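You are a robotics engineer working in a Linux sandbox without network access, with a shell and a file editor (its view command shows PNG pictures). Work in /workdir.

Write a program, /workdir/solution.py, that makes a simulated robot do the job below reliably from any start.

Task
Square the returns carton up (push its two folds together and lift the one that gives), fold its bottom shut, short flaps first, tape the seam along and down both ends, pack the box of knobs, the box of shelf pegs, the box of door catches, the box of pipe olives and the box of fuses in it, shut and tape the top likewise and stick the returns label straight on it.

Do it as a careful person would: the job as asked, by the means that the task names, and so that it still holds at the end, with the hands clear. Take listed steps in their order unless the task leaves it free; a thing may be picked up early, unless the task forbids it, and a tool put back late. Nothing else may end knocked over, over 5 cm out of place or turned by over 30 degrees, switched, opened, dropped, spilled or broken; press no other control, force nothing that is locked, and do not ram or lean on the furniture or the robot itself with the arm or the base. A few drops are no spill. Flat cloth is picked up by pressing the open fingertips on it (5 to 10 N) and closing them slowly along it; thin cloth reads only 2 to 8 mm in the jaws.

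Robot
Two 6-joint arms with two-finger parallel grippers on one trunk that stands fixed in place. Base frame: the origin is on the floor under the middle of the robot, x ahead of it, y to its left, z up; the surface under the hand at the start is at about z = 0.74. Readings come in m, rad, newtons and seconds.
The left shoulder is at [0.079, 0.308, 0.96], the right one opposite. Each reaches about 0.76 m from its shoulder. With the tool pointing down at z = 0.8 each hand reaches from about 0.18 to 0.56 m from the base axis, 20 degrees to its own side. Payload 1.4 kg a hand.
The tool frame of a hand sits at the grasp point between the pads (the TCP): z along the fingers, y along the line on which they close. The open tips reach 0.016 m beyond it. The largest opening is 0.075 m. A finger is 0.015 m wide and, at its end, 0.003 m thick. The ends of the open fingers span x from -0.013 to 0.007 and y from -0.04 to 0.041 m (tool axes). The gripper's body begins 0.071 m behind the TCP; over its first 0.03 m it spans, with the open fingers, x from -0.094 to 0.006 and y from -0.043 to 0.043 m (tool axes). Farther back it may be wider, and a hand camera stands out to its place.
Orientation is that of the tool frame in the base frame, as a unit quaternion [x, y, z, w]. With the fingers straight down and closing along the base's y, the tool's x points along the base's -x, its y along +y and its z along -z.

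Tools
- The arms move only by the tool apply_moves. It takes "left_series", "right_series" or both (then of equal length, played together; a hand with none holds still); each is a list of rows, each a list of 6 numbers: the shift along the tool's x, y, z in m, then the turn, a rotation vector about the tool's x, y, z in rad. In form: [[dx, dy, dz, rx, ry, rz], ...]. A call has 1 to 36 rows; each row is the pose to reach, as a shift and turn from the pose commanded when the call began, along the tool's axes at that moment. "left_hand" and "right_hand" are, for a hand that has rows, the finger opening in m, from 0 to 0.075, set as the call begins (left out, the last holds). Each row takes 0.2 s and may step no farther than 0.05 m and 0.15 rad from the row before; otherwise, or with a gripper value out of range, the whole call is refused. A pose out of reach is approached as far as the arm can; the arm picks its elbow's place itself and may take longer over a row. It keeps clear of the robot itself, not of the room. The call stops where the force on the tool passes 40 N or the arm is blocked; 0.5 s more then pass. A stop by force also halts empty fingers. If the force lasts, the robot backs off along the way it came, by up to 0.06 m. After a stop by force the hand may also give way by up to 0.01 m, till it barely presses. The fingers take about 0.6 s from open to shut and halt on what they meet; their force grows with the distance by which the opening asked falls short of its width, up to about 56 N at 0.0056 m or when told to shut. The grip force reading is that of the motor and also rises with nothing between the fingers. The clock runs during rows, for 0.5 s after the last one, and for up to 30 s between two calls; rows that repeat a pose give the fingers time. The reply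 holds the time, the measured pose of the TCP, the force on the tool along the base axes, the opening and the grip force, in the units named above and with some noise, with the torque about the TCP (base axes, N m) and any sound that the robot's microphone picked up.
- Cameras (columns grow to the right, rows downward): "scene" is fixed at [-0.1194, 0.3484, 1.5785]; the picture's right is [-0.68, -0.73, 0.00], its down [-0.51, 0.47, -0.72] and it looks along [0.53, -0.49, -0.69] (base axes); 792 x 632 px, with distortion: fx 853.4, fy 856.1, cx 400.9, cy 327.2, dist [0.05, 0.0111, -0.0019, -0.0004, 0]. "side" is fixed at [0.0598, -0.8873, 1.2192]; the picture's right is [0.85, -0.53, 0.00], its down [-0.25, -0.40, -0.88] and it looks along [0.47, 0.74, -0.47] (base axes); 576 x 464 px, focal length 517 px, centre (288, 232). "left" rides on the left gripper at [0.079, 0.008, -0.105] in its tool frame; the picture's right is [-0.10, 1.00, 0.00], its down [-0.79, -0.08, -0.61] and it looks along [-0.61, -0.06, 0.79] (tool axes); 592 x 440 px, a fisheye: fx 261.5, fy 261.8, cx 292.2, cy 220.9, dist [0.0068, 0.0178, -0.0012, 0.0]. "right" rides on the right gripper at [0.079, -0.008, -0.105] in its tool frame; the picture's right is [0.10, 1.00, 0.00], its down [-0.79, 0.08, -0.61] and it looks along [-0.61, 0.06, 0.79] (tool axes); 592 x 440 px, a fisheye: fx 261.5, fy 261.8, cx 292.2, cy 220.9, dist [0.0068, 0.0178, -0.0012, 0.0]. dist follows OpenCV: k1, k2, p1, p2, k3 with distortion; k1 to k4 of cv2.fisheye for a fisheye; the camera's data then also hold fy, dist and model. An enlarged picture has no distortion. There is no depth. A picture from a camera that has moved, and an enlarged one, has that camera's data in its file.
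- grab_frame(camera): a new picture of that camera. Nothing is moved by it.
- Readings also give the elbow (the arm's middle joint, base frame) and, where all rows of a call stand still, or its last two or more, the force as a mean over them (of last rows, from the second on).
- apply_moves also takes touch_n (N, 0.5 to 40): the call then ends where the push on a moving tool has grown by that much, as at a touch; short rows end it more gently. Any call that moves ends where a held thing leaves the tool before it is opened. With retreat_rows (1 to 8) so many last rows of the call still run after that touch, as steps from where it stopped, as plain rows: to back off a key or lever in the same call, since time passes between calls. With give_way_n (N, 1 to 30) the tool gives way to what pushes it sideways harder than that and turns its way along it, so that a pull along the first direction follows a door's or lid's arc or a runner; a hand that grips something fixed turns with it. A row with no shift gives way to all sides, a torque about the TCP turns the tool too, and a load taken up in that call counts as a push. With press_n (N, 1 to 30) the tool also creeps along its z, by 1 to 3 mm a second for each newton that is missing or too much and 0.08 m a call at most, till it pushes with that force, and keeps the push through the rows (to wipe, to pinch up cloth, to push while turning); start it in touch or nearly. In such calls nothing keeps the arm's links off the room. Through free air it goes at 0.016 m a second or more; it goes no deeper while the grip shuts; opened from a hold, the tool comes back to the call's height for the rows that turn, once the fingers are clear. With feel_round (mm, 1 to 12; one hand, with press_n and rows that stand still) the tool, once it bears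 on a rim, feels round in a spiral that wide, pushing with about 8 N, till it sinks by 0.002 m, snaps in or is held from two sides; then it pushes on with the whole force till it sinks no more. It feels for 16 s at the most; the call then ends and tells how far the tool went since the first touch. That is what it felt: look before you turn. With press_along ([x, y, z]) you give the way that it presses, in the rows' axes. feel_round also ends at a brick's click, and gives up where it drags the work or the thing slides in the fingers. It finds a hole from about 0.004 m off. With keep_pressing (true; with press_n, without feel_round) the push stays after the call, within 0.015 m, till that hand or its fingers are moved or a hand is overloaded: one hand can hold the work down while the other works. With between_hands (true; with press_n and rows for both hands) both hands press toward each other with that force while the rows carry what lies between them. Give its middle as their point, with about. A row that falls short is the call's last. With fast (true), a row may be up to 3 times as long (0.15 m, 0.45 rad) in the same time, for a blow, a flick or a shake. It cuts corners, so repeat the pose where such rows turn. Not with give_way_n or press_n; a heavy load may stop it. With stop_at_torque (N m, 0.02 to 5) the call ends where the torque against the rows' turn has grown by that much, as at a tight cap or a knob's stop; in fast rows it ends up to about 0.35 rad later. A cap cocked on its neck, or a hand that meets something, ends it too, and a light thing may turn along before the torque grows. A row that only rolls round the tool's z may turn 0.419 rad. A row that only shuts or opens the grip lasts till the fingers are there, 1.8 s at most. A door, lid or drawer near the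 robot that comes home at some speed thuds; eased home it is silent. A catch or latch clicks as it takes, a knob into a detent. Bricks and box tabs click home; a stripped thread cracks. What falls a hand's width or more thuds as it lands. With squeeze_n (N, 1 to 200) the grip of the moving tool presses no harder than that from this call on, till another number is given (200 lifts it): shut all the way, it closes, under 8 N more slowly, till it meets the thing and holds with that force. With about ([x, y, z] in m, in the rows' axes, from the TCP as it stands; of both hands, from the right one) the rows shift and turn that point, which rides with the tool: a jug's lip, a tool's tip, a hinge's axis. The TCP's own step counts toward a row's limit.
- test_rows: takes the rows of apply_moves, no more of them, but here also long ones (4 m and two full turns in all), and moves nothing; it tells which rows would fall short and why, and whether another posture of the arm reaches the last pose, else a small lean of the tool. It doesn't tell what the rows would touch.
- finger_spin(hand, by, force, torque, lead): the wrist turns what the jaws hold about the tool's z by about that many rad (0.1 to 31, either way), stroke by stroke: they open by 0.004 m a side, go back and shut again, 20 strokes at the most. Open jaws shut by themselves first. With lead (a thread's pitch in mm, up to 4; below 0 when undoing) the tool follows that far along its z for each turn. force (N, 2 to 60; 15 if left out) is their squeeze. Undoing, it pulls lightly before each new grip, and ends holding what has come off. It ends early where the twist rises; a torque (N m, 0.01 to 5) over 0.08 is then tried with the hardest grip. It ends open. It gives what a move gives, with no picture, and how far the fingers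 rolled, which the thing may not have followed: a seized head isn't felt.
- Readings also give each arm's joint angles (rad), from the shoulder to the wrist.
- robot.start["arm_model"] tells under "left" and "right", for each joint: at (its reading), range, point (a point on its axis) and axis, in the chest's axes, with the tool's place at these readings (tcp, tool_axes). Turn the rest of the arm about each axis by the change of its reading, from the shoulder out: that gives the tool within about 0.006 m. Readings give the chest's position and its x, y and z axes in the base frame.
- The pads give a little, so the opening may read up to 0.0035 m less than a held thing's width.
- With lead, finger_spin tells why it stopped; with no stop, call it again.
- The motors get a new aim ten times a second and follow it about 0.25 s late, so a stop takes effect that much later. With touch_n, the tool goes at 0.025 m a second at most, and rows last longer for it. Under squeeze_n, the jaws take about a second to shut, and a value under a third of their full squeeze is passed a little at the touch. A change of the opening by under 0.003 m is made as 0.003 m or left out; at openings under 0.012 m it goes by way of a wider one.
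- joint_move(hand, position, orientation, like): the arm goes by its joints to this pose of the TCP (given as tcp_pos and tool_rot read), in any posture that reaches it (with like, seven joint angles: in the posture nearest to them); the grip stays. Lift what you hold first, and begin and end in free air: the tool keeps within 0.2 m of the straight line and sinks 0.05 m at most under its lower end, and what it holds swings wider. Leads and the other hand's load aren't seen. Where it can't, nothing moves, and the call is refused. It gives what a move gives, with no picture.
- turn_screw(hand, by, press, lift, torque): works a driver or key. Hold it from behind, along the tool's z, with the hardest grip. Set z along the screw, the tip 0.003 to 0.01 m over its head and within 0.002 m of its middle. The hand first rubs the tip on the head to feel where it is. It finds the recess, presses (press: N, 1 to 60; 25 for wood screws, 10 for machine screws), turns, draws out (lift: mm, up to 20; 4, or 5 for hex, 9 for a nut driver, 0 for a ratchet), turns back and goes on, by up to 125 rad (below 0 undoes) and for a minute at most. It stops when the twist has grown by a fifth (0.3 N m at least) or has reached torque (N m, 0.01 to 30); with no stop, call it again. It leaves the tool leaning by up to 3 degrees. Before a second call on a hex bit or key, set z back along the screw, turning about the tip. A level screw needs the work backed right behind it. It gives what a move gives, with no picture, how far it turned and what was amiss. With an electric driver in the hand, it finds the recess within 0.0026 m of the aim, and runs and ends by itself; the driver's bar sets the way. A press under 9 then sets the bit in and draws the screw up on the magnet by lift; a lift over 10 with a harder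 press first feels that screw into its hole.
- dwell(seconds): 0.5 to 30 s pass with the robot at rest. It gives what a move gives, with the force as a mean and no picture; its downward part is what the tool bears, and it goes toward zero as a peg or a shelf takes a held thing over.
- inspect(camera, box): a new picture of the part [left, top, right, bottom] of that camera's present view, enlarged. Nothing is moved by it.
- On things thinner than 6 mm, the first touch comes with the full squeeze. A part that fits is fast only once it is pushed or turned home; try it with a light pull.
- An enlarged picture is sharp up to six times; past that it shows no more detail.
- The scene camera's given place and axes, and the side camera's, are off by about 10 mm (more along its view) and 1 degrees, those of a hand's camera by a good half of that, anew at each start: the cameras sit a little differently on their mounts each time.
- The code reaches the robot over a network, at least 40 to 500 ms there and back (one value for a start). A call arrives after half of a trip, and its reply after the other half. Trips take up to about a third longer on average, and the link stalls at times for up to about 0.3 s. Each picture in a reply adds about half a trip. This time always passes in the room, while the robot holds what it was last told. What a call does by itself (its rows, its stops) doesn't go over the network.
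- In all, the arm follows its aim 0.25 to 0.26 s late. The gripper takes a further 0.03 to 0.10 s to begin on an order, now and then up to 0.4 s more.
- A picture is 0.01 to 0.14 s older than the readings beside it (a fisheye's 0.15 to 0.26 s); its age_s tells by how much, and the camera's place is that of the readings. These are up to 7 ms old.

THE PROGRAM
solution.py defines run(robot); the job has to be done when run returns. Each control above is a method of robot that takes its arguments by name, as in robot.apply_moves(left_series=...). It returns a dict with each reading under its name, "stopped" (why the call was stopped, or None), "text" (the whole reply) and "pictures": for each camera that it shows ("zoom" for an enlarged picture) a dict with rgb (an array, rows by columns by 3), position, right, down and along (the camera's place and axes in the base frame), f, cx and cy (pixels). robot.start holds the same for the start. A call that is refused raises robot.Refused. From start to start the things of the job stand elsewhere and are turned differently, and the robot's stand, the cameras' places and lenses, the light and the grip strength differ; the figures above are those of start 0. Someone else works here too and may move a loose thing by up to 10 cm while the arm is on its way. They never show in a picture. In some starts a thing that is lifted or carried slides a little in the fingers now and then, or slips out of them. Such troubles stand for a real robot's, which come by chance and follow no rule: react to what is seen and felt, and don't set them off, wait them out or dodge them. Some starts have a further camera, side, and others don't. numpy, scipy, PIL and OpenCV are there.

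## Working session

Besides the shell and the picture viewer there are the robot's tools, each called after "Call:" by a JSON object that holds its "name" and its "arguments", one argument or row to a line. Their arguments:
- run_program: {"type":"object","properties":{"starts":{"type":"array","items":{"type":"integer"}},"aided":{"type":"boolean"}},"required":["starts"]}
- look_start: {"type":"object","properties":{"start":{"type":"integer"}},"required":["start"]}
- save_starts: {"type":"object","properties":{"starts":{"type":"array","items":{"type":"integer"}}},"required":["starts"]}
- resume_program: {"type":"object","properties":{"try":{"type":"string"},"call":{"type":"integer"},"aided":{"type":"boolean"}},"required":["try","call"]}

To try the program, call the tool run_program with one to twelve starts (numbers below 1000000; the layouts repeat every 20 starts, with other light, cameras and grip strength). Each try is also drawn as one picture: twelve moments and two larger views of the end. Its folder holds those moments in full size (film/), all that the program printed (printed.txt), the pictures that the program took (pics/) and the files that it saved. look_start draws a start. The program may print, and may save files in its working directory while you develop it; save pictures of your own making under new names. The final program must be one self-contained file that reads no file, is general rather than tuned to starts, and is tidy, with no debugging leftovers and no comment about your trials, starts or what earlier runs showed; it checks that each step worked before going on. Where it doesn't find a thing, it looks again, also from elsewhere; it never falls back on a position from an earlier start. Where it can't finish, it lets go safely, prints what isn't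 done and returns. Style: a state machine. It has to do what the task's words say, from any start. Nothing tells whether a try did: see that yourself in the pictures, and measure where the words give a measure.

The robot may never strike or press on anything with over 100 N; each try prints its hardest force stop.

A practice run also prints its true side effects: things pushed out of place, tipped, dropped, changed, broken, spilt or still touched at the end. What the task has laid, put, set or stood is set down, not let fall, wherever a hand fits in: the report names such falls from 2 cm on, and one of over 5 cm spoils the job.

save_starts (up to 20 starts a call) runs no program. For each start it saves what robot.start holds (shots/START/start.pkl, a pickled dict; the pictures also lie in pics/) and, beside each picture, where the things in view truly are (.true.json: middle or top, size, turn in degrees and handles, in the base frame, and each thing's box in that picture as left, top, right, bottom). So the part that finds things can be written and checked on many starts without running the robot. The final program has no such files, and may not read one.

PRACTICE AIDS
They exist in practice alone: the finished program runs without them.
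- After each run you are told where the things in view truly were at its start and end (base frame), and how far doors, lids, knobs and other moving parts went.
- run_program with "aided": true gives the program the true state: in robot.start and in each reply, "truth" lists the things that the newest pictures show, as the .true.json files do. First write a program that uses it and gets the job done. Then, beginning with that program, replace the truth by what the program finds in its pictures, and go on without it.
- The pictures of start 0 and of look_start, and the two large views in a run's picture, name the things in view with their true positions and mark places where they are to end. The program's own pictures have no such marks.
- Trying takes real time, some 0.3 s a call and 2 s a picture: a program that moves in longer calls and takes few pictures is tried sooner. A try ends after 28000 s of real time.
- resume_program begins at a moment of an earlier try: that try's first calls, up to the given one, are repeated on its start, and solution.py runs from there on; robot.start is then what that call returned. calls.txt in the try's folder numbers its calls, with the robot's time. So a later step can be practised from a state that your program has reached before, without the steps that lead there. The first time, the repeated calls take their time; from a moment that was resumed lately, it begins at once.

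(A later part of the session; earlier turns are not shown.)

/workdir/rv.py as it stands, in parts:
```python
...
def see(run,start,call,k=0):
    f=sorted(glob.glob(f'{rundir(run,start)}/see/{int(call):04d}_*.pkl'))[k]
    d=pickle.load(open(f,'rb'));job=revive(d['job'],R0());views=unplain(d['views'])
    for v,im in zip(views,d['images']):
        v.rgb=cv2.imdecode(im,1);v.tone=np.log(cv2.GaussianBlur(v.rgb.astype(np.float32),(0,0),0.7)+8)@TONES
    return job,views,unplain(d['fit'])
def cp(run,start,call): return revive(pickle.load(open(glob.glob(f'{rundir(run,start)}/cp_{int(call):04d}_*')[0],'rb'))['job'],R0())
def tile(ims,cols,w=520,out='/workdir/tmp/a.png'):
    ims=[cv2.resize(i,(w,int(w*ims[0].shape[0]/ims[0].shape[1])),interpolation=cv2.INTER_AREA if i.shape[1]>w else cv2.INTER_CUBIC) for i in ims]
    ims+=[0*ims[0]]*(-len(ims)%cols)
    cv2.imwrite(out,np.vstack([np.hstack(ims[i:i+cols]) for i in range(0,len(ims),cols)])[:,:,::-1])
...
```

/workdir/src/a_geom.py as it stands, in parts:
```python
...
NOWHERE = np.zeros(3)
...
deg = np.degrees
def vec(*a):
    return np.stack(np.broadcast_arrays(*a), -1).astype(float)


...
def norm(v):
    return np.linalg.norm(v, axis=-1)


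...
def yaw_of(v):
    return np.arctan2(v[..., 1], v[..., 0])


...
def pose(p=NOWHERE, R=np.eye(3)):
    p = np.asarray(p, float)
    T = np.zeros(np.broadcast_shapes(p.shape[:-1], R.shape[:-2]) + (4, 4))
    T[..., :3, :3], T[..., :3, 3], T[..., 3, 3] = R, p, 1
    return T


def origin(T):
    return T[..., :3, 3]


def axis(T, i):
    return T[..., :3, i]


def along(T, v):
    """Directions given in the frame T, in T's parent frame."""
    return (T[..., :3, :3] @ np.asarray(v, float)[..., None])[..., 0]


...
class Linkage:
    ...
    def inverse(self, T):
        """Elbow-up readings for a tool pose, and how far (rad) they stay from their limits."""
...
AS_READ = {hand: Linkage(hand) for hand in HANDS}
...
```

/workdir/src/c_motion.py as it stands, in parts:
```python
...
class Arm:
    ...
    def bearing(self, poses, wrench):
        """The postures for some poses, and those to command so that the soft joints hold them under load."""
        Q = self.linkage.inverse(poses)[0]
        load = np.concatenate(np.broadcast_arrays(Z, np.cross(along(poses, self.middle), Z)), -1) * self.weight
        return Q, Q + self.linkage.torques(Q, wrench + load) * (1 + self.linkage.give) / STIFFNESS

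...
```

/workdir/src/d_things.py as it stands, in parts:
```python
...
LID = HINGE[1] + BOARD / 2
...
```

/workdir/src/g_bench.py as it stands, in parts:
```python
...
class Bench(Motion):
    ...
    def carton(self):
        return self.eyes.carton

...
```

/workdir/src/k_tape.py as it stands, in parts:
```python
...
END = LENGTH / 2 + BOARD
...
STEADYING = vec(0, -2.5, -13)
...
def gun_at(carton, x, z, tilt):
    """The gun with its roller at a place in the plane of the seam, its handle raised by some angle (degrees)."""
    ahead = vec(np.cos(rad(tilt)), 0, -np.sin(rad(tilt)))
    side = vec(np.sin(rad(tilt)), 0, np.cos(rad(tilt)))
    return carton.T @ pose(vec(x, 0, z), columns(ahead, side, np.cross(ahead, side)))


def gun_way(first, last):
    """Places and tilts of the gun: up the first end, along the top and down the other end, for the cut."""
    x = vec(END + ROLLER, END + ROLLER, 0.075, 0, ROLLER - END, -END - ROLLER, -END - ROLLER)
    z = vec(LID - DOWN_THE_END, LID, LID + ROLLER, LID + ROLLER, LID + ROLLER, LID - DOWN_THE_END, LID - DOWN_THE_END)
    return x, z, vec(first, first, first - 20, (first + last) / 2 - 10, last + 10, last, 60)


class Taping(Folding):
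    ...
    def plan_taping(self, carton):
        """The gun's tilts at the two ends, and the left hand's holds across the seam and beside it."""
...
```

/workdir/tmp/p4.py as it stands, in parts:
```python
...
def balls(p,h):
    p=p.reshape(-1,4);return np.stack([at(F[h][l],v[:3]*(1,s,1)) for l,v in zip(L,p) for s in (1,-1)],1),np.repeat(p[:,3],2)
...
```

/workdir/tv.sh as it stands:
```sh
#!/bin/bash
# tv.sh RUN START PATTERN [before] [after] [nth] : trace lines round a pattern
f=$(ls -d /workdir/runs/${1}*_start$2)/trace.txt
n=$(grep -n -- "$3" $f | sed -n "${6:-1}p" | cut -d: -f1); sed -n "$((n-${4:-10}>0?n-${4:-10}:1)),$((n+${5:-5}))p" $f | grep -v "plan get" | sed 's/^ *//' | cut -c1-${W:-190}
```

```bash
cd /workdir
W=230 ./tv.sh 058 13 "=== TURN" 0 32 | cut -c1-260; echo; W=230 ./tv.sh 058 27 "=== TURN" 0 24
```

```text
=== TURN call 348 t=466.5 real 1184
plan turn the carton over: 0.0203 (55 of 2016)
plan turn the carton over: 0.0177 (13 of 2016)
[349] t=471.0 l p=[263,-33,853] e=[0,1,0] a=1 F=[0,0,2] w=0 r p=[450,-308,854] e=[3,-1,3] a=1 F=[-1,0,0] w=0
see watch [353] sc+si+le+ri share 0.81 n 564 0.66/0.86/0.91/0.84 p [ 0.387 -0.149  0.878] wall [ 0.458 -0.099  0.877] yaw -53.6 up -1.00 corner 91 flaps [-1, 1, 1, 6] TRUE [0.325, -0.199, 0.876] yaw -54.0 tilt 90 lw=88 rw=88 rbf=9
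[354] t=473.2 l p=[274,-51,854] e=[0,0,0] a=0 F=[-2,2,0] w=0 r p=[433,-290,850] e=[-2,0,-2] a=1 F=[2,-2,-1] w=0
[355] t=474.2 r p=[434,-289,850] e=[0,1,-2] a=1 F=[1,-2,-1] w=0
[356] t=475.2 r p=[435,-290,852] e=[0,0,0] a=0 F=[1,-1,0] w=0
[357] t=476.3 l p=[279,-57,851] e=[-1,1,-3] a=0 F=[-2,2,1] w=0 r p=[431,-283,852] e=[2,-1,1] a=1 F=[2,-3,-2] w=0
[358] t=478.6 l p=[278,-55,848] e=[-2,3,-5] a=1 F=[-8,10,0] w=0 r p=[433,-283,853] e=[4,-1,2] a=1 F=[6,-9,0] w=0
[359] t=482.4 l p=[314,-27,913] e=[-6,2,-8] a=1 F=[-7,9,-2] w=0 r p=[471,-252,922] e=[2,0,3] a=1 F=[5,-8,-2] w=0
[360] t=484.9 l p=[269,-111,912] e=[-6,1,-9] a=2 F=[-6,10,-2] w=0 r p=[426,-338,923] e=[4,-1,5] a=1 F=[5,-5,2] w=0
[361] t=491.1 l p=[386,-31,831] e=[-4,-3,1] a=1 F=[-6,8,1] w=0 r p=[542,-254,852] e=[5,-1,24] a=4 F=[3,-7,3] w=0
[362] t=493.4 l p=[371,-7,831] e=[-1,-3,1] a=1 F=[1,0,-1] w=0 r p=[559,-277,837] e=[4,1,9] a=1 F=[-2,2,1] w=0
[363] t=495.6 l p=[388,46,953] e=[-1,1,-1] a=0 F=[-2,0,0] w=0 r p=[395,-326,987] e=[1,1,1] a=1 F=[2,-2,1] w=0
see watch [367] sc+si+le+ri share 0.46 n 650 0.28/0.71/0.33/0.54 p [ 0.452 -0.165  0.793] wall [ 0.384 -0.219  0.793] yaw -52.3 up 1.00 corner 90 flaps [1, -1, -6, -4] TRUE [0.493, -0.132, 0.915] yaw -51.0 tilt 180 lw=88 lbf=90 fb
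see seek [369] sc+si+le+ri share 0.90 n 503 0.92/0.92/0.84/0.95 p [ 0.486 -0.135  0.829] wall [ 0.488 -0.137  0.742] yaw -51.6 up 0.00 corner 92 flaps [0, 1, -2, 0] TRUE [0.493, -0.132, 0.915] yaw -51.0 tilt 180 lw=88 lbf=90 fbf=9
!!! TROUBLE TURN the carton isn't upright
[370] t=501.8 l p=[388,47,955] e=[1,0,2] a=0 F=[2,-1,1] w=0 r p=[395,-325,988] e=[0,1,1] a=0 F=[0,0,-1] w=0
[371] t=503.0 l p=[388,47,955] e=[1,0,2] a=0 F=[0,0,0] w=0
[372] t=504.5 l p=[425,66,986] e=[-1,0,0] a=0 F=[-2,0,-1] w=0 r p=[394,-294,1014] e=[-1,0,-2] a=0 F=[2,-1,1] w=0
see watch [376] sc+si+le+ri share 0.90 n 575 0.94/0.91/0.79/0.97 p [ 0.485 -0.133  0.828] wall [ 0.486 -0.134  0.742] yaw -51.4 up -0.00 corner 91 flaps [0, 0, 0, 0] TRUE [0.493, -0.132, 0.915] yaw -51.0 tilt 180 lw=88 lbf=90 fbf=
=== TURN call 376 t=504.5 real 1293
plan turn the carton over: 0.0211 (98 of 2016)
plan turn the carton over: 0.0177 (8 of 2016)
[377] t=510.5 l p=[357,-20,867] e=[0,1,0] a=0 F=[0,1,1] w=0 r p=[553,-287,867] e=[1,0,0] a=1 F=[-2,2,1] w=0
see watch [381] sc+si+le+ri share 0.93 n 506 0.99/0.91/0.85/0.99 p [ 0.486 -0.134  0.828] wall [ 0.487 -0.135  0.741] yaw -51.4 up -0.00 corner 91 flaps [-1, 1, -1, 0] TRUE [0.493, -0.132, 0.915] yaw -51.0 tilt 180 lw=88 rw=88 lbf
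[382] t=512.7 l p=[370,-37,868] e=[0,0,2] a=0 F=[-2,1,0] w=0 r p=[539,-270,862] e=[0,1,-5] a=1 F=[2,-3,-2] w=0
[383] t=513.7 r p=[540,-272,866] e=[0,0,0] a=0 F=[0,-1,-2] w=0
[384] t=514.7 l p=[375,-45,867] e=[-2,0,1] a=0 F=[-2,1,1] w=0 r p=[534,-265,864] e=[1,-1,-3] a=1 F=[2,-2,-1] w=0
[385] t=516.4 l p=[375,-44,862] e=[-2,1,-4] a=1 F=[-8,10,0] w=0 r p=[534,-263,864] e=[0,1,-2] a=1 F=[9,-9,-1] w=0
[386] t=520.2 l p=[418,-10,911] e=[2,4,-8] a=2 F=[-5,7,-3] w=0 r p=[571,-233,920] e=[-2,-1,2] a=1 F=[4,-6,-1] w=0
[387] t=524.4 l p=[276,-105,907] e=[1,6,-12] a=3 F=[-4,6,0] w=0 r p=[423,-336,921] e=[1,1,3] a=2 F=[6,-7,0] w=0

=== TURN call 318 t=496.0 real 1212
plan turn the carton over: 0.0205 (60 of 2016)
plan turn the carton over: 0.0171 (11 of 2016)
[319] t=500.5 l p=[280,-34,845] e=[1,-1,-6] a=1 F=[0,1,-1] w=0 r p=[457,-311,857] e=[3,0,3] a=1 F=[0,0,0] w=0
see watch [322] sc+le+ri share 0.85 n 460 0.83/0.80/0.93 p [ 0.397 -0.153  0.877] wall [ 0.47  -0.105  0.876] yaw -55.0 up -1.00 corner 91 flaps [0, 2, 0, 0] TRUE [0.327, -0.205, 0.876] yaw -55.0 tilt 90 lw=89 rw=89 rbf=90 lbf=90 
[323] t=503.1 l p=[294,-54,847] e=[3,-5,-3] a=1 F=[0,2,1] w=0 r p=[442,-293,851] e=[0,1,-2] a=0 F=[2,-1,-1] w=0
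[324] t=504.3 l p=[291,-49,840] e=[1,0,-11] a=1 F=[1,-1,-1] w=0 r p=[442,-293,852] e=[-1,1,-1] a=0 F=[-1,0,-1] w=0
[325] t=505.4 l p=[290,-48,848] e=[-1,1,-2] a=1 F=[2,-1,0] w=0
[326] t=506.6 l p=[293,-54,847] e=[-3,3,-3] a=1 F=[-1,2,0] w=0 r p=[440,-289,852] e=[3,-3,-1] a=1 F=[2,-3,0] w=0
[327] t=508.9 l p=[294,-53,845] e=[-2,4,-6] a=2 F=[-7,9,-1] w=0 r p=[441,-289,855] e=[4,-3,2] a=1 F=[7,-9,0] w=0
[328] t=512.9 l p=[329,-28,915] e=[-8,1,-3] a=2 F=[-6,6,-2] w=0 r p=[480,-259,923] e=[2,-2,2] a=1 F=[6,-8,-2] w=0
[329] t=515.6 l p=[272,-103,914] e=[-6,6,-4] a=2 F=[-6,9,0] w=0 r p=[425,-336,925] e=[2,0,4] a=1 F=[5,-6,1] w=0
[330] t=522.1 l p=[385,-28,826] e=[-8,-2,-1] a=2 F=[-6,8,0] w=0 r p=[542,-256,839] e=[4,-4,9] a=2 F=[3,-6,1] w=0
[331] t=524.2 l p=[374,-5,826] e=[-2,-3,-2] a=0 F=[2,-1,-2] w=0 r p=[556,-276,837] e=[0,0,6] a=1 F=[-2,1,1] w=0
[332] t=526.9 l p=[392,43,960] e=[4,-3,-7] a=1 F=[0,0,-1] w=0 r p=[384,-304,896] e=[-5,1,-1] a=1 F=[-1,0,0] w=0
see watch [335] sc+le+ri share 0.62 n 319 0.45/0.57/0.75 p [ 0.445 -0.157  0.809] wall [ 0.375 -0.209  0.809] yaw -54.7 up 1.00 corner 91 flaps [5, 1, 6, -1] TRUE [0.516, -0.11, 0.792] yaw -54.0 tilt 90 bw=91 rw=89 bbf=90 lw=89 rb
see seek [336] sc+le+ri share 0.73 n 420 0.76/0.71/0.74 p [ 0.445 -0.157  0.878] wall [ 0.514 -0.105  0.878] yaw -54.2 up -1.00 corner 89 flaps [-1, -1, 0, 1] TRUE [0.516, -0.11, 0.792] yaw -54.0 tilt 90 bw=91 rw=89 bbf=90 lw=89 r
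!!! TROUBLE TURN the carton isn't upright
[337] t=536.8 l p=[395,40,955] e=[3,-4,-5] a=1 F=[-2,1,0] w=0 r p=[380,-302,892] e=[-4,2,-4] a=0 F=[0,0,1] w=0
[338] t=538.2 l p=[395,40,956] e=[3,-4,-5] a=1 F=[-2,0,0] w=0
[339] t=539.6 l p=[390,42,1031] e=[4,-2,-5] a=1 F=[0,0,-2] w=0 r p=[385,-306,964] e=[-1,1,-3] a=0 F=[0,0,-2] w=0
see watch [342] sc+le+ri share 0.74 n 445 0.77/0.76/0.70 p [ 0.446 -0.159  0.877] wall [ 0.516 -0.107  0.876] yaw -54.3 up -1.00 corner 89 flaps [1, 0, 0, 0] TRUE [0.516, -0.11, 0.792] yaw -54.0 tilt 90 bw=91 rw=89 bbf=90 rbf=90
=== TURN call 342 t=539.6 real 1333
plan turn the carton over: 0.0205 (96 of 2016)
plan turn the carton over: 0.0171 (11 of 2016)
```

```bash
cd /workdir && cat rv.py && ls runs/058_start27/see | grep -E "^03(3|4|6)" && ./py -c "
from rv import *
import glob
fs=sorted(glob.glob('runs/058_start27/see/033[56]*.jpg'))+sorted(glob.glob('runs/058_start27/see/036[01]*.jpg'))[:1]
tile([cv2.imread(f)[:,:,::-1] for f in fs],1,1500)
"; cat src/e_sight.py | sed -n 20,249p
```

```text
"""review helpers: from rv import *; job,views,fit=see('051',5,'0036')"""
import sys,os,glob,pickle
sys.path.insert(0,'/workdir')
exec(''.join(open(f).read() for f in sorted(glob.glob('/workdir/src/*.py'))))
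def note(*a): print(*a)
class R0:
    Refused=Exception
def rundir(run,start): return glob.glob(f'/workdir/runs/{run}*_start{start}')[0]
def see(run,start,call,k=0):
    f=sorted(glob.glob(f'{rundir(run,start)}/see/{int(call):04d}_*.pkl'))[k]
    d=pickle.load(open(f,'rb'));job=revive(d['job'],R0());views=unplain(d['views'])
    for v,im in zip(views,d['images']):
        v.rgb=cv2.imdecode(im,1);v.tone=np.log(cv2.GaussianBlur(v.rgb.astype(np.float32),(0,0),0.7)+8)@TONES
    return job,views,unplain(d['fit'])
def cp(run,start,call): return revive(pickle.load(open(glob.glob(f'{rundir(run,start)}/cp_{int(call):04d}_*')[0],'rb'))['job'],R0())
def tile(ims,cols,w=520,out='/workdir/tmp/a.png'):
    ims=[cv2.resize(i,(w,int(w*ims[0].shape[0]/ims[0].shape[1])),interpolation=cv2.INTER_AREA if i.shape[1]>w else cv2.INTER_CUBIC) for i in ims]
    ims+=[0*ims[0]]*(-len(ims)%cols)
    cv2.imwrite(out,np.vstack([np.hstack(ims[i:i+cols]) for i in range(0,len(ims),cols)])[:,:,::-1])
def mark(im,uv,c=(0,255,0),s=1,o=(0,0),r=2):
    for p in np.reshape(uv,(-1,2)): cv2.circle(im,tuple((((p-o+0.5)*s-0.5)*16).astype(int).tolist()),int(16*r),c,-1,cv2.LINE_AA,4)
0335_108_watch.jpg
0335_108_watch.pkl
0336_110_seek.jpg
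0336_110_seek.pkl
0342_112_watch.jpg
0342_112_watch.pkl
0347_114_watch.jpg
0347_114_watch.pkl
0360_116_watch.jpg
0360_116_watch.pkl
0361_118_seek.jpg
0361_118_seek.pkl
0366_120_watch.jpg
0366_120_watch.pkl


class View:
    """A picture and its camera. Its tones are brightness, redness and yellowness, as logarithms; the last two
    give a colour's hue and strength."""

    def __init__(self, picture, camera):
        self.camera = camera
        R = np.column_stack([picture[key] for key in ("right", "down", "along")])
        self.T = self.given = pose(picture["position"], Rotation.from_matrix(R).as_matrix())
        self.f = vec(picture["f"], picture.get("fy", picture["f"]))
        self.centre = vec(picture["cx"], picture["cy"])
        self.fisheye = picture.get("model") == "fisheye"
        self.dist = np.array(picture.get("dist", np.zeros(5)), float)
        self.size = vec(*picture["rgb"].shape[1::-1])
        self.tone = np.log(cv2.GaussianBlur(picture["rgb"].astype(np.float32), (0, 0), 0.7) + 8) @ TONES
        self.screen = NO_BALLS
        self.rgb = picture["rgb"]  # DEV

    def project(self, P):
        x, y, z = np.moveaxis((P - origin(self.T)) @ self.T[:3, :3], -1, 0)
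        k = self.dist
        if self.fisheye:
            r = np.hypot(x, y) + 1e-12
            t = np.arctan2(r, z)
            s = t * (1 + t * t * (k[0] + t * t * (k[1] + t * t * (k[2] + t * t * k[3])))) / r
            a, b = x * s, y * s
        else:
            a, b = x / np.maximum(z, 1e-3), y / np.maximum(z, 1e-3)
            r2 = np.minimum(a * a + b * b, 1.5)
            s = 1 + r2 * (k[0] + r2 * (k[1] + r2 * k[4]))
            a, b = a * s + 2 * k[2] * a * b + k[3] * (r2 + 2 * a * a), b * s + k[2] * (r2 + 2 * b * b) + 2 * k[3] * a * b
        return np.stack([a, b], -1) * self.f + self.centre

    def inside(self, uv, margin=3):
        ok = (uv > margin).all(-1) & (uv < self.size - 1 - margin).all(-1)
        if self.fisheye:
            ok &= norm(uv - self.centre) < self.size[0] / 2 - 8 - margin
        return ok

    def read(self, uv):
        """The tones at some places."""
        flat = np.ascontiguousarray(uv.reshape(-1, 2), np.float32)
        rows = np.resize(flat, (len(flat) // 1000 + 1, 1000, 2))
        out = cv2.remap(self.tone, rows, None, cv2.INTER_LINEAR, borderMode=cv2.BORDER_REPLICATE)
        return out.reshape(-1, 3)[:len(flat)].reshape(*uv.shape[:-1], 3)

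    def hidden(self, P, blocks=()):
        """Which points lie behind the robot or behind one of some blocks."""
        eye = origin(self.T)
        to = self.screen[:, :3] - eye
        ahead = unit(P - eye) @ to.T
        near = (ahead > 0) & (ahead < norm(P - eye)[:, None]) & (dot(to, to) - ahead ** 2 < self.screen[:, 3] ** 2)
        return near.any(1) | screened(eye, P, blocks)

    def sample(self, P, blocks=()):
        """The tones at some points, and which of those are in sight."""
        uv = self.project(P)
        return self.read(uv), self.inside(uv) & ~self.hidden(P.reshape(-1, 3), blocks).reshape(P.shape[:-1])

    def ridges(self, reach):
        """For eight directions, how much more of an edge lies within some pixels of each place than is usual there."""
        smooth = cv2.GaussianBlur(self.tone, (0, 0), 1.0)
        gx, gy = (cv2.Sobel(smooth, cv2.CV_32F, k, 1 - k) / 8 for k in (1, 0))
        xx, xy, yy = (cv2.GaussianBlur(dot(a, b), (0, 0), 1.5) for a, b in ((gx, gx), (gx, gy), (gy, gy)))
        out = []
        for angle in np.arange(8) * math.pi / 4:
            across = np.maximum(0, (xx - yy) * math.cos(angle) + 2 * xy * math.sin(angle) - 0.6 * (xx + yy))
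            near = cv2.dilate(across / (0.4 * (xx + yy) + 1e-4), np.ones((2 * reach + 1,) * 2))
            out.append(near - cv2.blur(near, (8 * reach + 1,) * 2))
        return np.array(out)


def rim(half, eye, step):
    """Points of a drum's rim on the end that faces an eye, with the ways along the rim and into the drum."""
    out = heading(np.linspace(0, 2 * math.pi, max(12, int(6.3 * half[0] / step)), endpoint=False))
    return out * half[0] + Z * half[2] * np.sign(eye[2]), np.cross(Z, out), -out


def contour(half, eye, step, seamless):
    """Points of a block's outline as an eye sees it, with the ways along the outline and into the block."""
    found = []
    for a, b, sa, sb in EDGES:
        c = 3 - a - b
        n = int(2 * half[c] / step + 0.3)
        if (sa * eye[a] > half[a]) != (sb * eye[b] > half[b]) and half[c] > 0.004 \
                and not seamless[2 * a + (sa > 0)] and not seamless[2 * b + (sb > 0)]:
            edge = np.zeros((3, n, 3))
            edge[0, :, a], edge[0, :, b], edge[1, :, c] = sa * half[a], sb * half[b], 1
            edge[2] = -edge[0] / math.hypot(half[a], half[b])
            edge[0, :, c] = ((np.arange(n) + 0.5) * 2 / max(n, 1) - 1) * half[c]
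            found.append(edge)
    return np.concatenate(found + [np.zeros((3, 0, 3))], 1)


class Outline:
    """Points on the edges of a thing that a camera sees, with the normals that point off the thing."""

    def __init__(self, view, thing, others=(), spacing=9):
        blocks, seamless, found = thing.blocks(), thing.seamless(), []
        for i, (T, half) in enumerate(blocks):
            eye = (origin(view.T) - origin(T)) @ T[:3, :3]
            step = min(max(0.004, spacing * norm(eye) / min(view.f[0], 1000)), half.max() / 3)
            found.append(rim(half, eye, step) if i in thing.round else contour(half, eye, step, seamless[i]))
        part = np.concatenate([np.full(len(edges[0]), i) for i, edges in enumerate(found)])
        local, ahead, inward = (np.concatenate(v) for v in zip(*found))
        T = np.array([T for T, _ in blocks])[part]
        P = at(T, local)
        uv = view.project(P)
        normal = unit(view.project(P + 1e-3 * along(T, ahead)) - uv)[:, ::-1] * (1, -1)
        normal = times(-np.sign(dot(view.project(P + 1e-3 * along(T, inward)) - uv, normal) + 1e-12), normal)
        solid = [b for i, b in enumerate(blocks) if i not in thing.round]
        keep = view.inside(uv) & ~view.hidden(P, [*solid, *others])
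        self.view, self.thing = view, thing
        self.part, self.local, self.P, self.uv, self.normal = (v[keep] for v in (part, local, P, uv, normal))
        self.scale = view.f[0] / norm(self.P - origin(view.T))
        self.blur = np.hypot(0.6, 0.0008 * self.scale)

    def slopes(self, changes):
        """How many pixels each point moves off the thing as the camera is nudged, and as the thing's parts change."""
        g = columns(*(dot(self.view.project(self.P + 1e-5 * e) - self.uv, self.normal) / 1e-5 for e in (X, Y, Z)))
        camera = -np.hstack([g, np.cross(self.P - origin(self.view.T), g)])
        return camera, dot(at(changes[:, self.part], self.local), g).T

    def steps(self, reach):
        """For each point, the likeliest steps in the picture across its edge: how far off they lie and their weights."""
        pitch = np.maximum(0.7, 0.0005 * self.scale)
        n = int(np.clip(np.max(reach / pitch, initial=0), 6, 90)) + 6
        across = np.arange(-n, n + 1) * pitch[:, None]
        line = self.uv[:, None] + across[..., None] * self.normal[:, None]
        tangent = self.normal[:, ::-1] * (1, -1) * pitch[:, None]
        tones = np.mean([self.view.read(line + k * tangent[:, None]) for k in (-5, -2.5, 0, 2.5, 5)], 0)
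        slope = norm(ndimage.gaussian_filter1d(tones, 1.1, axis=1, order=1) * (1, 1.5, 1.5))
        low, mid, high = slope[:, 5:-7], slope[:, 6:-6], slope[:, 7:-5]
        place = across[:, 6:-6] + pitch[:, None] * np.clip((high - low) / (2 * (2 * mid - low - high) + 1e-9), -0.5, 0.5)
        beside = ndimage.uniform_filter1d(tones, 3, axis=1)
        weight = (mid > low) & (mid >= high) & self.view.inside(line[:, 6:-6])
        weight = weight * mid ** 2 / (mid ** 2 + 0.014 ** 2)
        weight = weight * self.thing.likeness(beside[:, 2:-10], beside[:, 10:-2], self.part[:, None])
        best = np.argsort(-weight, axis=1)[:, :6]
        return np.take_along_axis(place, best, 1), np.take_along_axis(weight, best, 1)

    def met(self, slack=1.0):
        """How well each point lies on a step in the picture."""
        place, weight = self.steps(3 * slack * self.blur)
        return (weight * np.exp(-0.5 * (place / (1.3 * slack * self.blur[:, None])) ** 2)).max(1)


def evidence(met):
    """How much some points of an outline speak for it (above zero) or against it."""
    return float(np.log((met + 0.1) / 0.35).sum())


def consensus(J, place, weight, blur, mean, cov, starts):
    """The change that brings most points of an outline onto steps in the pictures, from several first guesses.
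    Also gives what the pictures tell of that change, as an information matrix."""
    values, vectors = np.linalg.eigh(cov)
    root = (vectors * np.sqrt(np.maximum(values, 0)))[:, values > 1e-12]
    A, base = J @ root, J @ mean
    n = root.shape[1]
    z = np.random.default_rng(0).normal(size=(starts, n)) * np.linspace(0.3, 1.5, starts)[:, None]
    z[0] = np.linalg.lstsq(root, -mean, rcond=None)[0]
    spread = norm(A) * (0.5 if starts > 1 else 0)
    pairs = (A[:, :, None] * A[:, None, :]).reshape(len(A), n * n)
    for width in (1, 0.7, 0.5, 0.35, 0.25, 0.17, 0.1, 0.05, 0, 0, 0, 0):
        sigma = np.hypot(1.3 * blur, width * spread)
        off = (place - (z @ A.T + base)[..., None]) / sigma[:, None]
        met = weight * np.exp(-0.5 * np.minimum(off * off, 50))
        share = met / (met.sum(2, keepdims=True) + 0.08)
        trust = 0.25 * share.sum(2) / sigma ** 2
        aim = dot(share, place) / (share.sum(2) + 1e-9) - base
        z = np.linalg.solve((trust @ pairs).reshape(-1, n, n) + np.eye(n), ((trust * aim) @ A)[..., None])[..., 0]
        if width == 0.17 and starts > 24:
            z = z[np.argsort(0.5 * dot(z, z) - 0.25 * np.log(1 + met.max(2) / 0.08).sum(1))[:starts // 2]]
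    k = int(np.argmax(0.25 * np.log(1 + met.max(2) / 0.08).sum(1) - 0.5 * dot(z, z)))
    return mean + root @ z[k], (J.T * trust[k]) @ J


class Fit:
    """A thing fitted to its outlines in some views. The covariance is that of six nudges for each view's camera
    and then of the thing's own changes."""

    def __init__(self, views, thing, cov, others=(), starts=(40, 8, 1), first=None):
        cameras, n = [view.T for view in views], 6 * len(views)
        self.change = np.zeros(len(cov)) if first is None else np.concatenate([np.zeros(n), first])
        for count, share in zip(starts + (0,), (1, 0.4, 0.1, 0)[-len(starts) - 1:]):
            self.thing = thing.moved(self.change[n:])
            for i, view in enumerate(views):
                view.T = nudged(cameras[i], self.change[6 * i:])
            outlines = [Outline(view, self.thing, others) for view in views]
            if not count:
                break
            parts = np.array([[T for T, _ in thing.moved(self.change[n:] + 1e-5 * e).blocks()]
                              for e in np.eye(len(cov) - n + 1, len(cov) - n)])
            rows = []
            for i, outline in enumerate(outlines):
                J = np.zeros((len(outline.uv), len(cov)))
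                J[:, 6 * i:6 * i + 6], J[:, n:] = outline.slopes((parts[:-1] - parts[-1]) / 1e-5)
                rows.append((J, *outline.steps(3 * share * np.sqrt(dot(J @ cov, J))), outline.blur))
            step, self.information = consensus(*map(np.concatenate, zip(*rows)), -self.change, cov, count)
            self.change = self.change + step
        self.met = [outline.met() for outline in outlines]
        self.part = np.concatenate([outline.part for outline in outlines])
        self.count = len(self.part)
        self.share = float((np.concatenate(self.met) > 0.3).sum() / max(self.count, 1))
        self.evidence = evidence(np.concatenate(self.met))
        self.cameras = [view.T for view in views]  # DEV
        for view, T in zip(views, cameras):
            view.T = T


def search(views, thing, reach, turns, count=5):
    """The likeliest few places for a thing within some reach of where it is, turned about the vertical."""
    line = np.arange(-reach, reach + 1e-6, 0.01)
    shifts = np.hstack([*choices(line, line), np.zeros((len(line) ** 2, 1))])
    score = np.zeros((len(turns), len(shifts)))
    for view in views:
        ridges = view.ridges(int(np.clip(0.008 * view.f[0] / norm(origin(view.T) - origin(thing.T)), 3, 12)))
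        screen, view.screen = view.screen, NO_BALLS
        for k, turn in enumerate(turns):
            outline = Outline(view, thing.placed(nudged(thing.T, vec(0, 0, 0, 0, 0, turn))), spacing=24)
            uv = view.project(outline.P + shifts[:, None])
            way = np.round(yaw_of(outline.normal) * 8 / math.pi).astype(int) % 8
            u, v = np.moveaxis(np.clip(uv, 0, view.size - 1).astype(int), -1, 0)
            score[k] += (ridges[way, v, u] * view.inside(uv)).sum(1)
        view.screen = screen
    cube = score.reshape(len(turns), len(line), len(line))
    peaks = np.flatnonzero(cube == ndimage.maximum_filter(cube, 3))
    best = zip(*np.unravel_index(peaks[np.argsort(-score.flat[peaks])[:count]], score.shape))
    return [thing.placed(nudged(thing.T, np.append(shifts[i], (0, 0, turns[k])))) for k, i in best]
```

View /workdir/tmp/a.png

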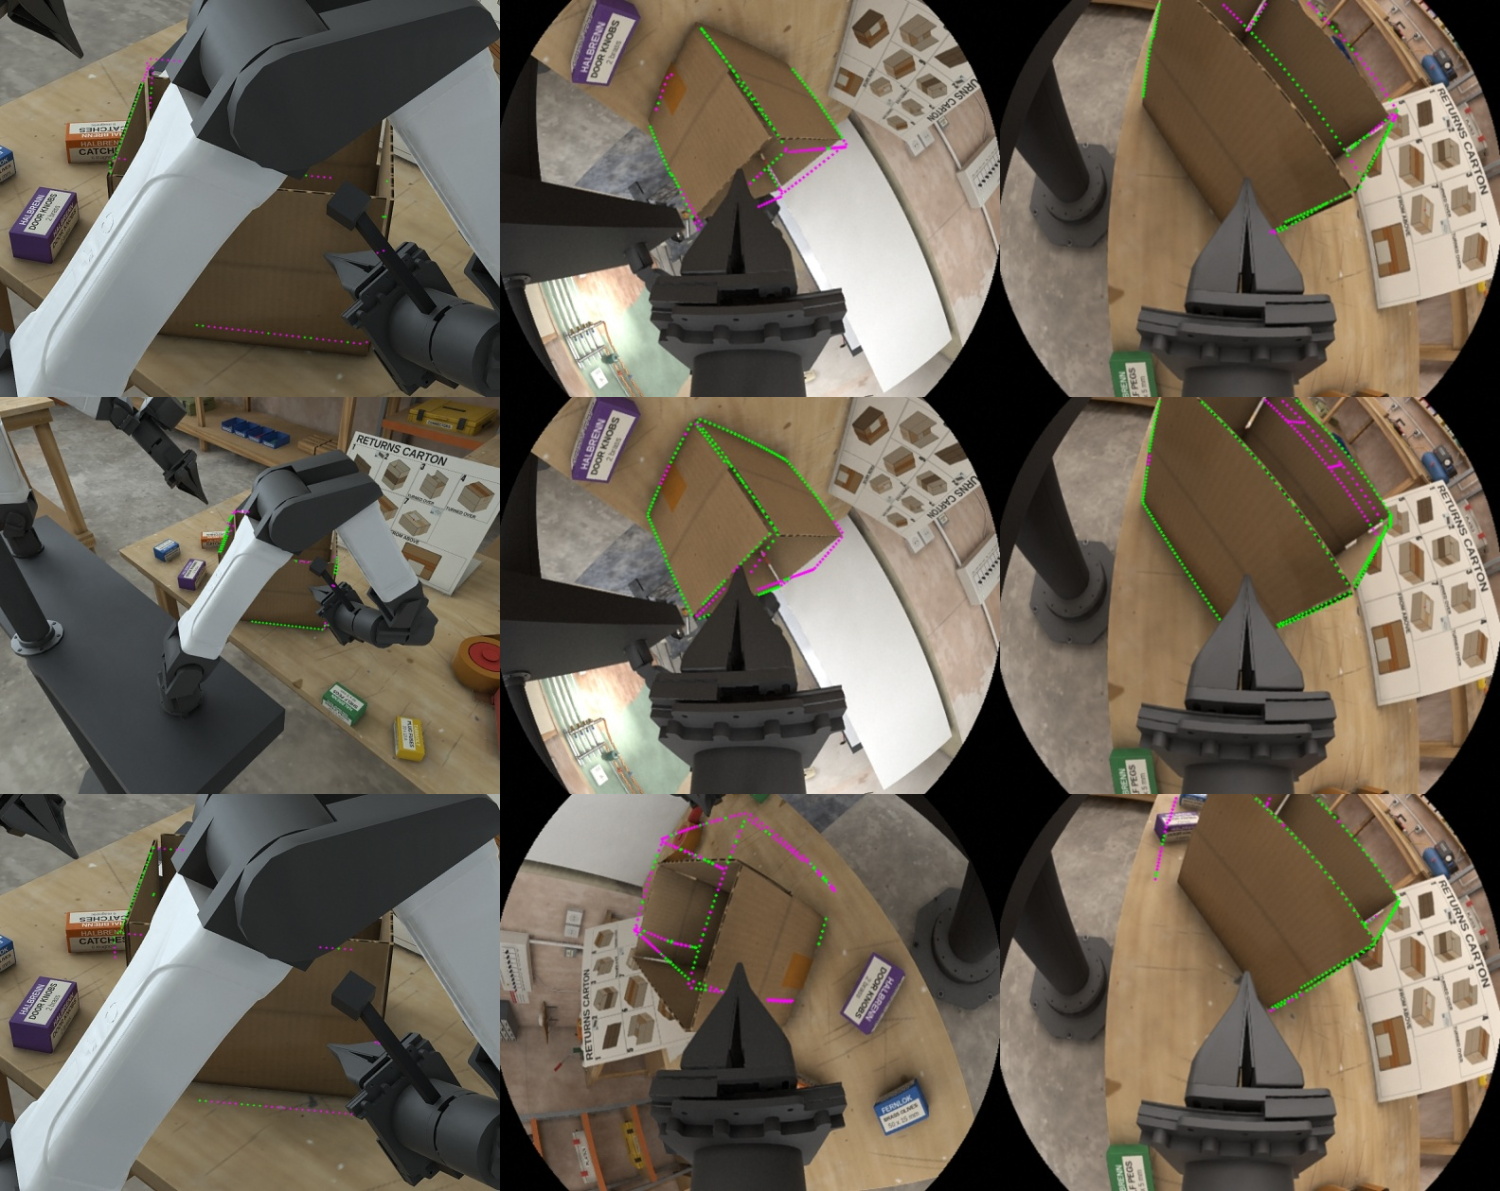

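```bash
cd /workdir && W=330 ./tv.sh 058 13 "TROUBLE TOP_TAPE" 22 3 | cut -c1-330; ./py -c "
from rv import *
j=cp('058',27,318);print({k:round(deg(v)) for k,v in j.carton.flaps.items()})
j=cp('058',13,711);print(origin(j.top_site),deg(yaw_of(axis(j.top_site,0))))
a=j.arms['right'];print(AS_READ['right'].inverse(pose(vec(.323,.031,1.019),a.reported[:3,:3]))[0])
"; grep -n "row 2" runs/058_start13/calls.txt | head -2 | cut -c1-400; grep "  taping" runs/058_start*/trace.txt | cut -c1-220
```

```text
[678] t=914.4 r p=[502,-259,1049] e=[4,-6,2] a=2 F=[4,0,5] w=22/53
roller [97.  1. 64.] ['rip', 'rip', 'rip']
[679] t=916.3 r p=[473,-215,1051] e=[2,-6,2] a=2 F=[2,-1,4] w=22/54 | heard: rip
roller [65. -1. 64.] ['rip', 'rip', 'rip', 'rip']
[680] t=918.3 l p=[399,-85,913] e=[-1,1,-4] a=0 F=[-2,3,-1] w=30
[681] t=920.3 l p=[450,-39,883] e=[-1,2,-4] a=0 F=[2,-1,0] w=0
see watch [684] sc+si+le share 0.94 n 438 0.95/0.95/0.92 p [ 0.439 -0.156  0.793] wall [ 0.365 -0.202  0.793] yaw -59.1 up 1.00 corner 91 flaps [90, 90, 90, 91] TRUE [0.522, -0.111, 0.792] yaw -59.0 tilt 90 ltf=90 ftf=90 lw=89 btf=90 lbf=90 fbf=90 rtf=90
[685] t=923.8 l p=[450,-40,858] e=[-1,0,5] a=1 F=[3,2,16] w=0
[686] t=926.2 r p=[430,-139,1048] e=[2,-2,2] a=1 F=[2,-1,3] w=22/53 | heard: rip
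roller [19.  1. 65.] ['rip', 'rip', 'rip', 'rip', 'rip']
[687] t=928.3 r p=[393,-79,1038] e=[1,-1,3] a=1 F=[0,-1,4] w=22/53 | heard: rip
roller [-20.   1.  64.] ['rip', 'rip', 'rip', 'rip', 'rip', 'rip']
[688] t=930.1 r p=[366,-34,1031] e=[2,-1,3] a=1 F=[0,-3,1] w=22/53 | heard: rip
roller [-55.   1.  65.] ['rip', 'rip', 'rip', 'rip', 'rip', 'rip', 'rip']
[689] t=931.7 r p=[345,3,1026] e=[2,1,4] a=1 F=[0,-3,3] w=22/53 | heard: rip
roller [-87.   2.  65.] ['rip', 'rip', 'rip', 'rip', 'rip', 'rip', 'rip', 'rip']
[690] t=933.0 r p=[333,19,1023] e=[2,1,5] a=2 F=[1,-2,3] w=22/53
roller [-101.    2.   65.] ['rip', 'rip', 'rip', 'rip', 'rip', 'rip', 'rip', 'rip']
[691] t=934.0 r p=[323,30,1021] e=[1,0,5] a=2 F=[1,-2,3] w=22/53 | heard: rip
roller [-112.   -0.   66.] ['rip', 'rip', 'rip', 'rip', 'rip', 'rip', 'rip', 'rip', 'rip']
roller [-112.   -0.   66.] ['rip', 'rip', 'rip', 'rip', 'rip', 'rip', 'rip', 'rip', 'rip']
[692] t=935.0 r p=[323,31,1019] e=[-2,-3,3] a=2 F=[-1,-2,0] w=22/53 | right hand out of reach, approached as far as the arm can: row 2 (row 2: the arm would meet the other arm; short by 0.014 m and 0.035 rad)
!!! TROUBLE TOP_TAPE right hand out of reach, approached as far as the arm can
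[694] t=936.7 l p=[446,-39,849] e=[-4,2,-8] a=1 F=[1,1,12] w=0 r p=[323,30,1020] e=[0,0,-1] a=0 F=[1,1,-2] w=22/53 | right hand out of reach, approached as far as the arm can: row 1 (row 1: the arm would meet the other arm; short by 0.007 m and 0.017 rad)
!!! in recovery ease_off right hand out of reach, approached as far as the arm can
[697] t=942.6 l p=[320,133,928] e=[0,0,-2] a=0 F=[1,0,0] w=0
{(1, 0): 91, (1, 1): 79, (1, 2): 90, (1, 3): 90, (-1, 0): 1, (-1, 1): -1, (-1, 2): 1, (-1, 3): 2}
[ 0.448 -0.155  0.74 ] -53.99999999999999
[ 0.66297487  0.18982736  1.64247099  0.79388557 -0.38204088  1.13525951]
runs/058_start13/trace.txt:  taping [105] [30] 0.012 0.021 [-0.077  0.     0.067] [ 0.42 -0.   -0.91] 0.011 [-0.028  0.076  0.059] [ 0.53 -0.73 -0.43]
runs/058_start13/trace.txt:  taping [105] [35] 0.015 0.033 [-0.077  0.     0.067] [ 0.42 -0.   -0.91] 0.016 [-0.094  0.069  0.059] [ 0.85 -0.32 -0.42]
runs/058_start13/trace.txt:  taping [105] [35] 0.015 0.033 [-0.077  0.     0.067] [ 0.42  0.   -0.91] 0.017 [-0.092  0.071  0.059] [ 0.78 -0.46 -0.42]
runs/058_start13/trace.txt:  taping [105] [35] 0.015 0.033 [-0.077  0.     0.067] [ 0.42 -0.   -0.91] 0.018 [-0.092  0.071  0.059] [ 0.78 -0.46 -0.42]
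runs/058_start27/trace.txt:  taping [105] [30] 0.017 0.024 [-0.077  0.     0.067] [ 0.42  0.   -0.91] 0.016 [-0.028  0.076  0.059] [ 0.52 -0.74 -0.42]
runs/058_start27/trace.txt:  taping [105] [35] 0.017 0.026 [-0.075  0.     0.067] [ 0.34 -0.   -0.94] 0.017 [-0.088  0.075  0.061] [ 0.47 -0.7  -0.53]
```

```bash
cd /workdir && sed -n 1,3p runs/058_start13/calls.txt | cut -c1-200; grep -E "^69[0-4] " runs/058_start13/calls.txt | cut -c1-300; cat > tmp/q.py <<'EOF'
from rv import *
j,v,f=see('058',13,684)
score,(first,last),across,beside=j.plan_taping(j.carton)
T=j.carton.T@beside
L,R=j.arms['left'],j.arms['right']
w=np.append(along(j.carton.T,STEADYING),NOWHERE)
ql,told=L.bearing(T,w)
xs,zs,tilts=gun_way(first,last)
names=['up']*6+['elb']*2+['fore']*4+['wr','wr2','cen']+['hand']*3+['cam']*3+['body']*4+['fin']*12
for x,z,t in((xs[4],zs[4],tilts[4]),(-END,zs[4]+.008,last),(xs[5]-.012,zs[4],last),(xs[5],zs[5],last),(xs[5],zs[5],60),(xs[5]-.035,LID+.04,55)):
    G=gun_at(j.carton,x,z,t)@j.holding['right'][1]
    qr,tr=R.bearing(G,np.zeros(6))
    out=[]
    for lab,lk,a,b in(('true',(L.linkage,R.linkage),ql,qr),('true told',(L.linkage,R.linkage),told,tr),('read',(AS_READ['left'],AS_READ['right']),ql,qr),('read told',(AS_READ['left'],AS_READ['right']),told,tr)):
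        (P,r),(Q,s)=lk[0].balls(a,0),lk[1].balls(b,0.022)
        D=norm(P[:,None]-Q)-r[:,None]-s
        i,k=np.unravel_index(D.argmin(),D.shape);out.append(f"{lab} {D.min():.3f} L{names[i]}{i} R{names[k]}{k}")
    print(round(x,3),round(z,3),t,out)
EOF
./py tmp/q.py; cat tmp/p4.py | head -40
```

```text
1 0.2 s grab_frame
2 5.7 s apply_moves
3 6.8 s dwell
690 933.0 s apply_moves
691 934.0 s apply_moves
692 935.0 s apply_moves
693 935.8 s joint_move
694 936.7 s apply_moves
  taping [105] [35] 0.016 0.032 [-0.077  0.     0.067] [ 0.42  0.   -0.91] 0.017 [-0.094  0.069  0.059] [ 0.85 -0.32 -0.42]
-0.112 0.064 45.0 ['true 0.038 Lelb6 Rwr213', 'true told 0.011 Lelb6 Rbody22', 'read 0.033 Lelb6 Rbody21', 'read told 0.008 Lelb6 Rbody22']
-0.124 0.072 35 ['true 0.032 Lelb6 Rbody21', 'true told 0.001 Lelb6 Rbody21', 'read 0.027 Lelb6 Rbody21', 'read told 0.010 Lelb6 Rfin26']
-0.148 0.064 35 ['true 0.034 Lelb6 Rbody21', 'true told 0.004 Lelb6 Rbody21', 'read 0.027 Lup3 Rbody22', 'read told 0.012 Lup4 Rbody22']
-0.136 0.0 35 ['true 0.056 Lup3 Rwr213', 'true told 0.032 Lwr12 Rfin36', 'read 0.056 Lup3 Rwr213', 'read told 0.048 Lup3 Rbody22']
-0.136 0.0 60 ['true 0.058 Lwr12 Rfin35', 'true told 0.041 Lelb6 Rbody22', 'read 0.055 Lwr12 Rfin35', 'read told 0.027 Lelb6 Rbody22']
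-0.171 0.092 55 ['true -0.002 Lelb6 Rbody22', 'true told -0.013 Lelb6 Rbody22', 'read -0.001 Lelb6 Rbody22', 'read told -0.013 Lelb6 Rfin27']
exec(open('tmp/p2.py').read().split('# capsules')[0])
B={h:AS_READ[h].balls(np.array([r['q'][h] for r in R]),0.02) for h in HANDS}
# link, x, y(sym), z, r
init=np.array([(0,0.13,0,0,0.04),(0,0.2,0,0,0.04),(0,0.264,0.0,0,0.042),(1,0.02,0.035,0.055,0.055),(1,0.085,0,0.06,0.036),(1,0.12,0,0.06,0.033),(1,0.155,0,0.06,0.033),(1,0.19,0,0.06,0.033),(1,0.245,0.01,0.06,0.04),
 (2,0.074,0,0.062,0.04),(2,0.037,0.0,0.03,0.036),(3,0,0,0,0.04),(3,0.038,0,0,0.034)])
p0=init[:,1:].ravel();L=init[:,0].astype(int)
def balls(p,h):
    p=p.reshape(-1,4);return np.stack([at(F[h][l],v[:3]*(1,s,1)) for l,v in zip(L,p) for s in (1,-1)],1),np.repeat(p[:,3],2)
def gaps(p):
    A={h:balls(p,h) for h in HANDS};n=2*11
    return np.minimum(*[off_balls(A[h][0][:,:n],A[h][1][:n],np.concatenate([A[OTHER[h]][0],B[OTHER[h]][0][:,15:]],1),np.append(A[OTHER[h]][1],B[h][1][15:])) for h in HANDS])
def res(p):
    g=gaps(p);return np.concatenate([np.where(hit,g,np.minimum(g,0))/0.004,(p-p0)/0.012])
s=least_squares(res,p0+0.001,loss='soft_l1',max_nfev=25)
print(np.column_stack([L,s.x.reshape(-1,4)]).round(3));g=gaps(s.x)
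print((1000*np.percentile(g[hit],[0,5,25,50,75,95,99,100])).round(1),(1000*np.percentile(g[~hit],[0,5,25])).round(1))
```

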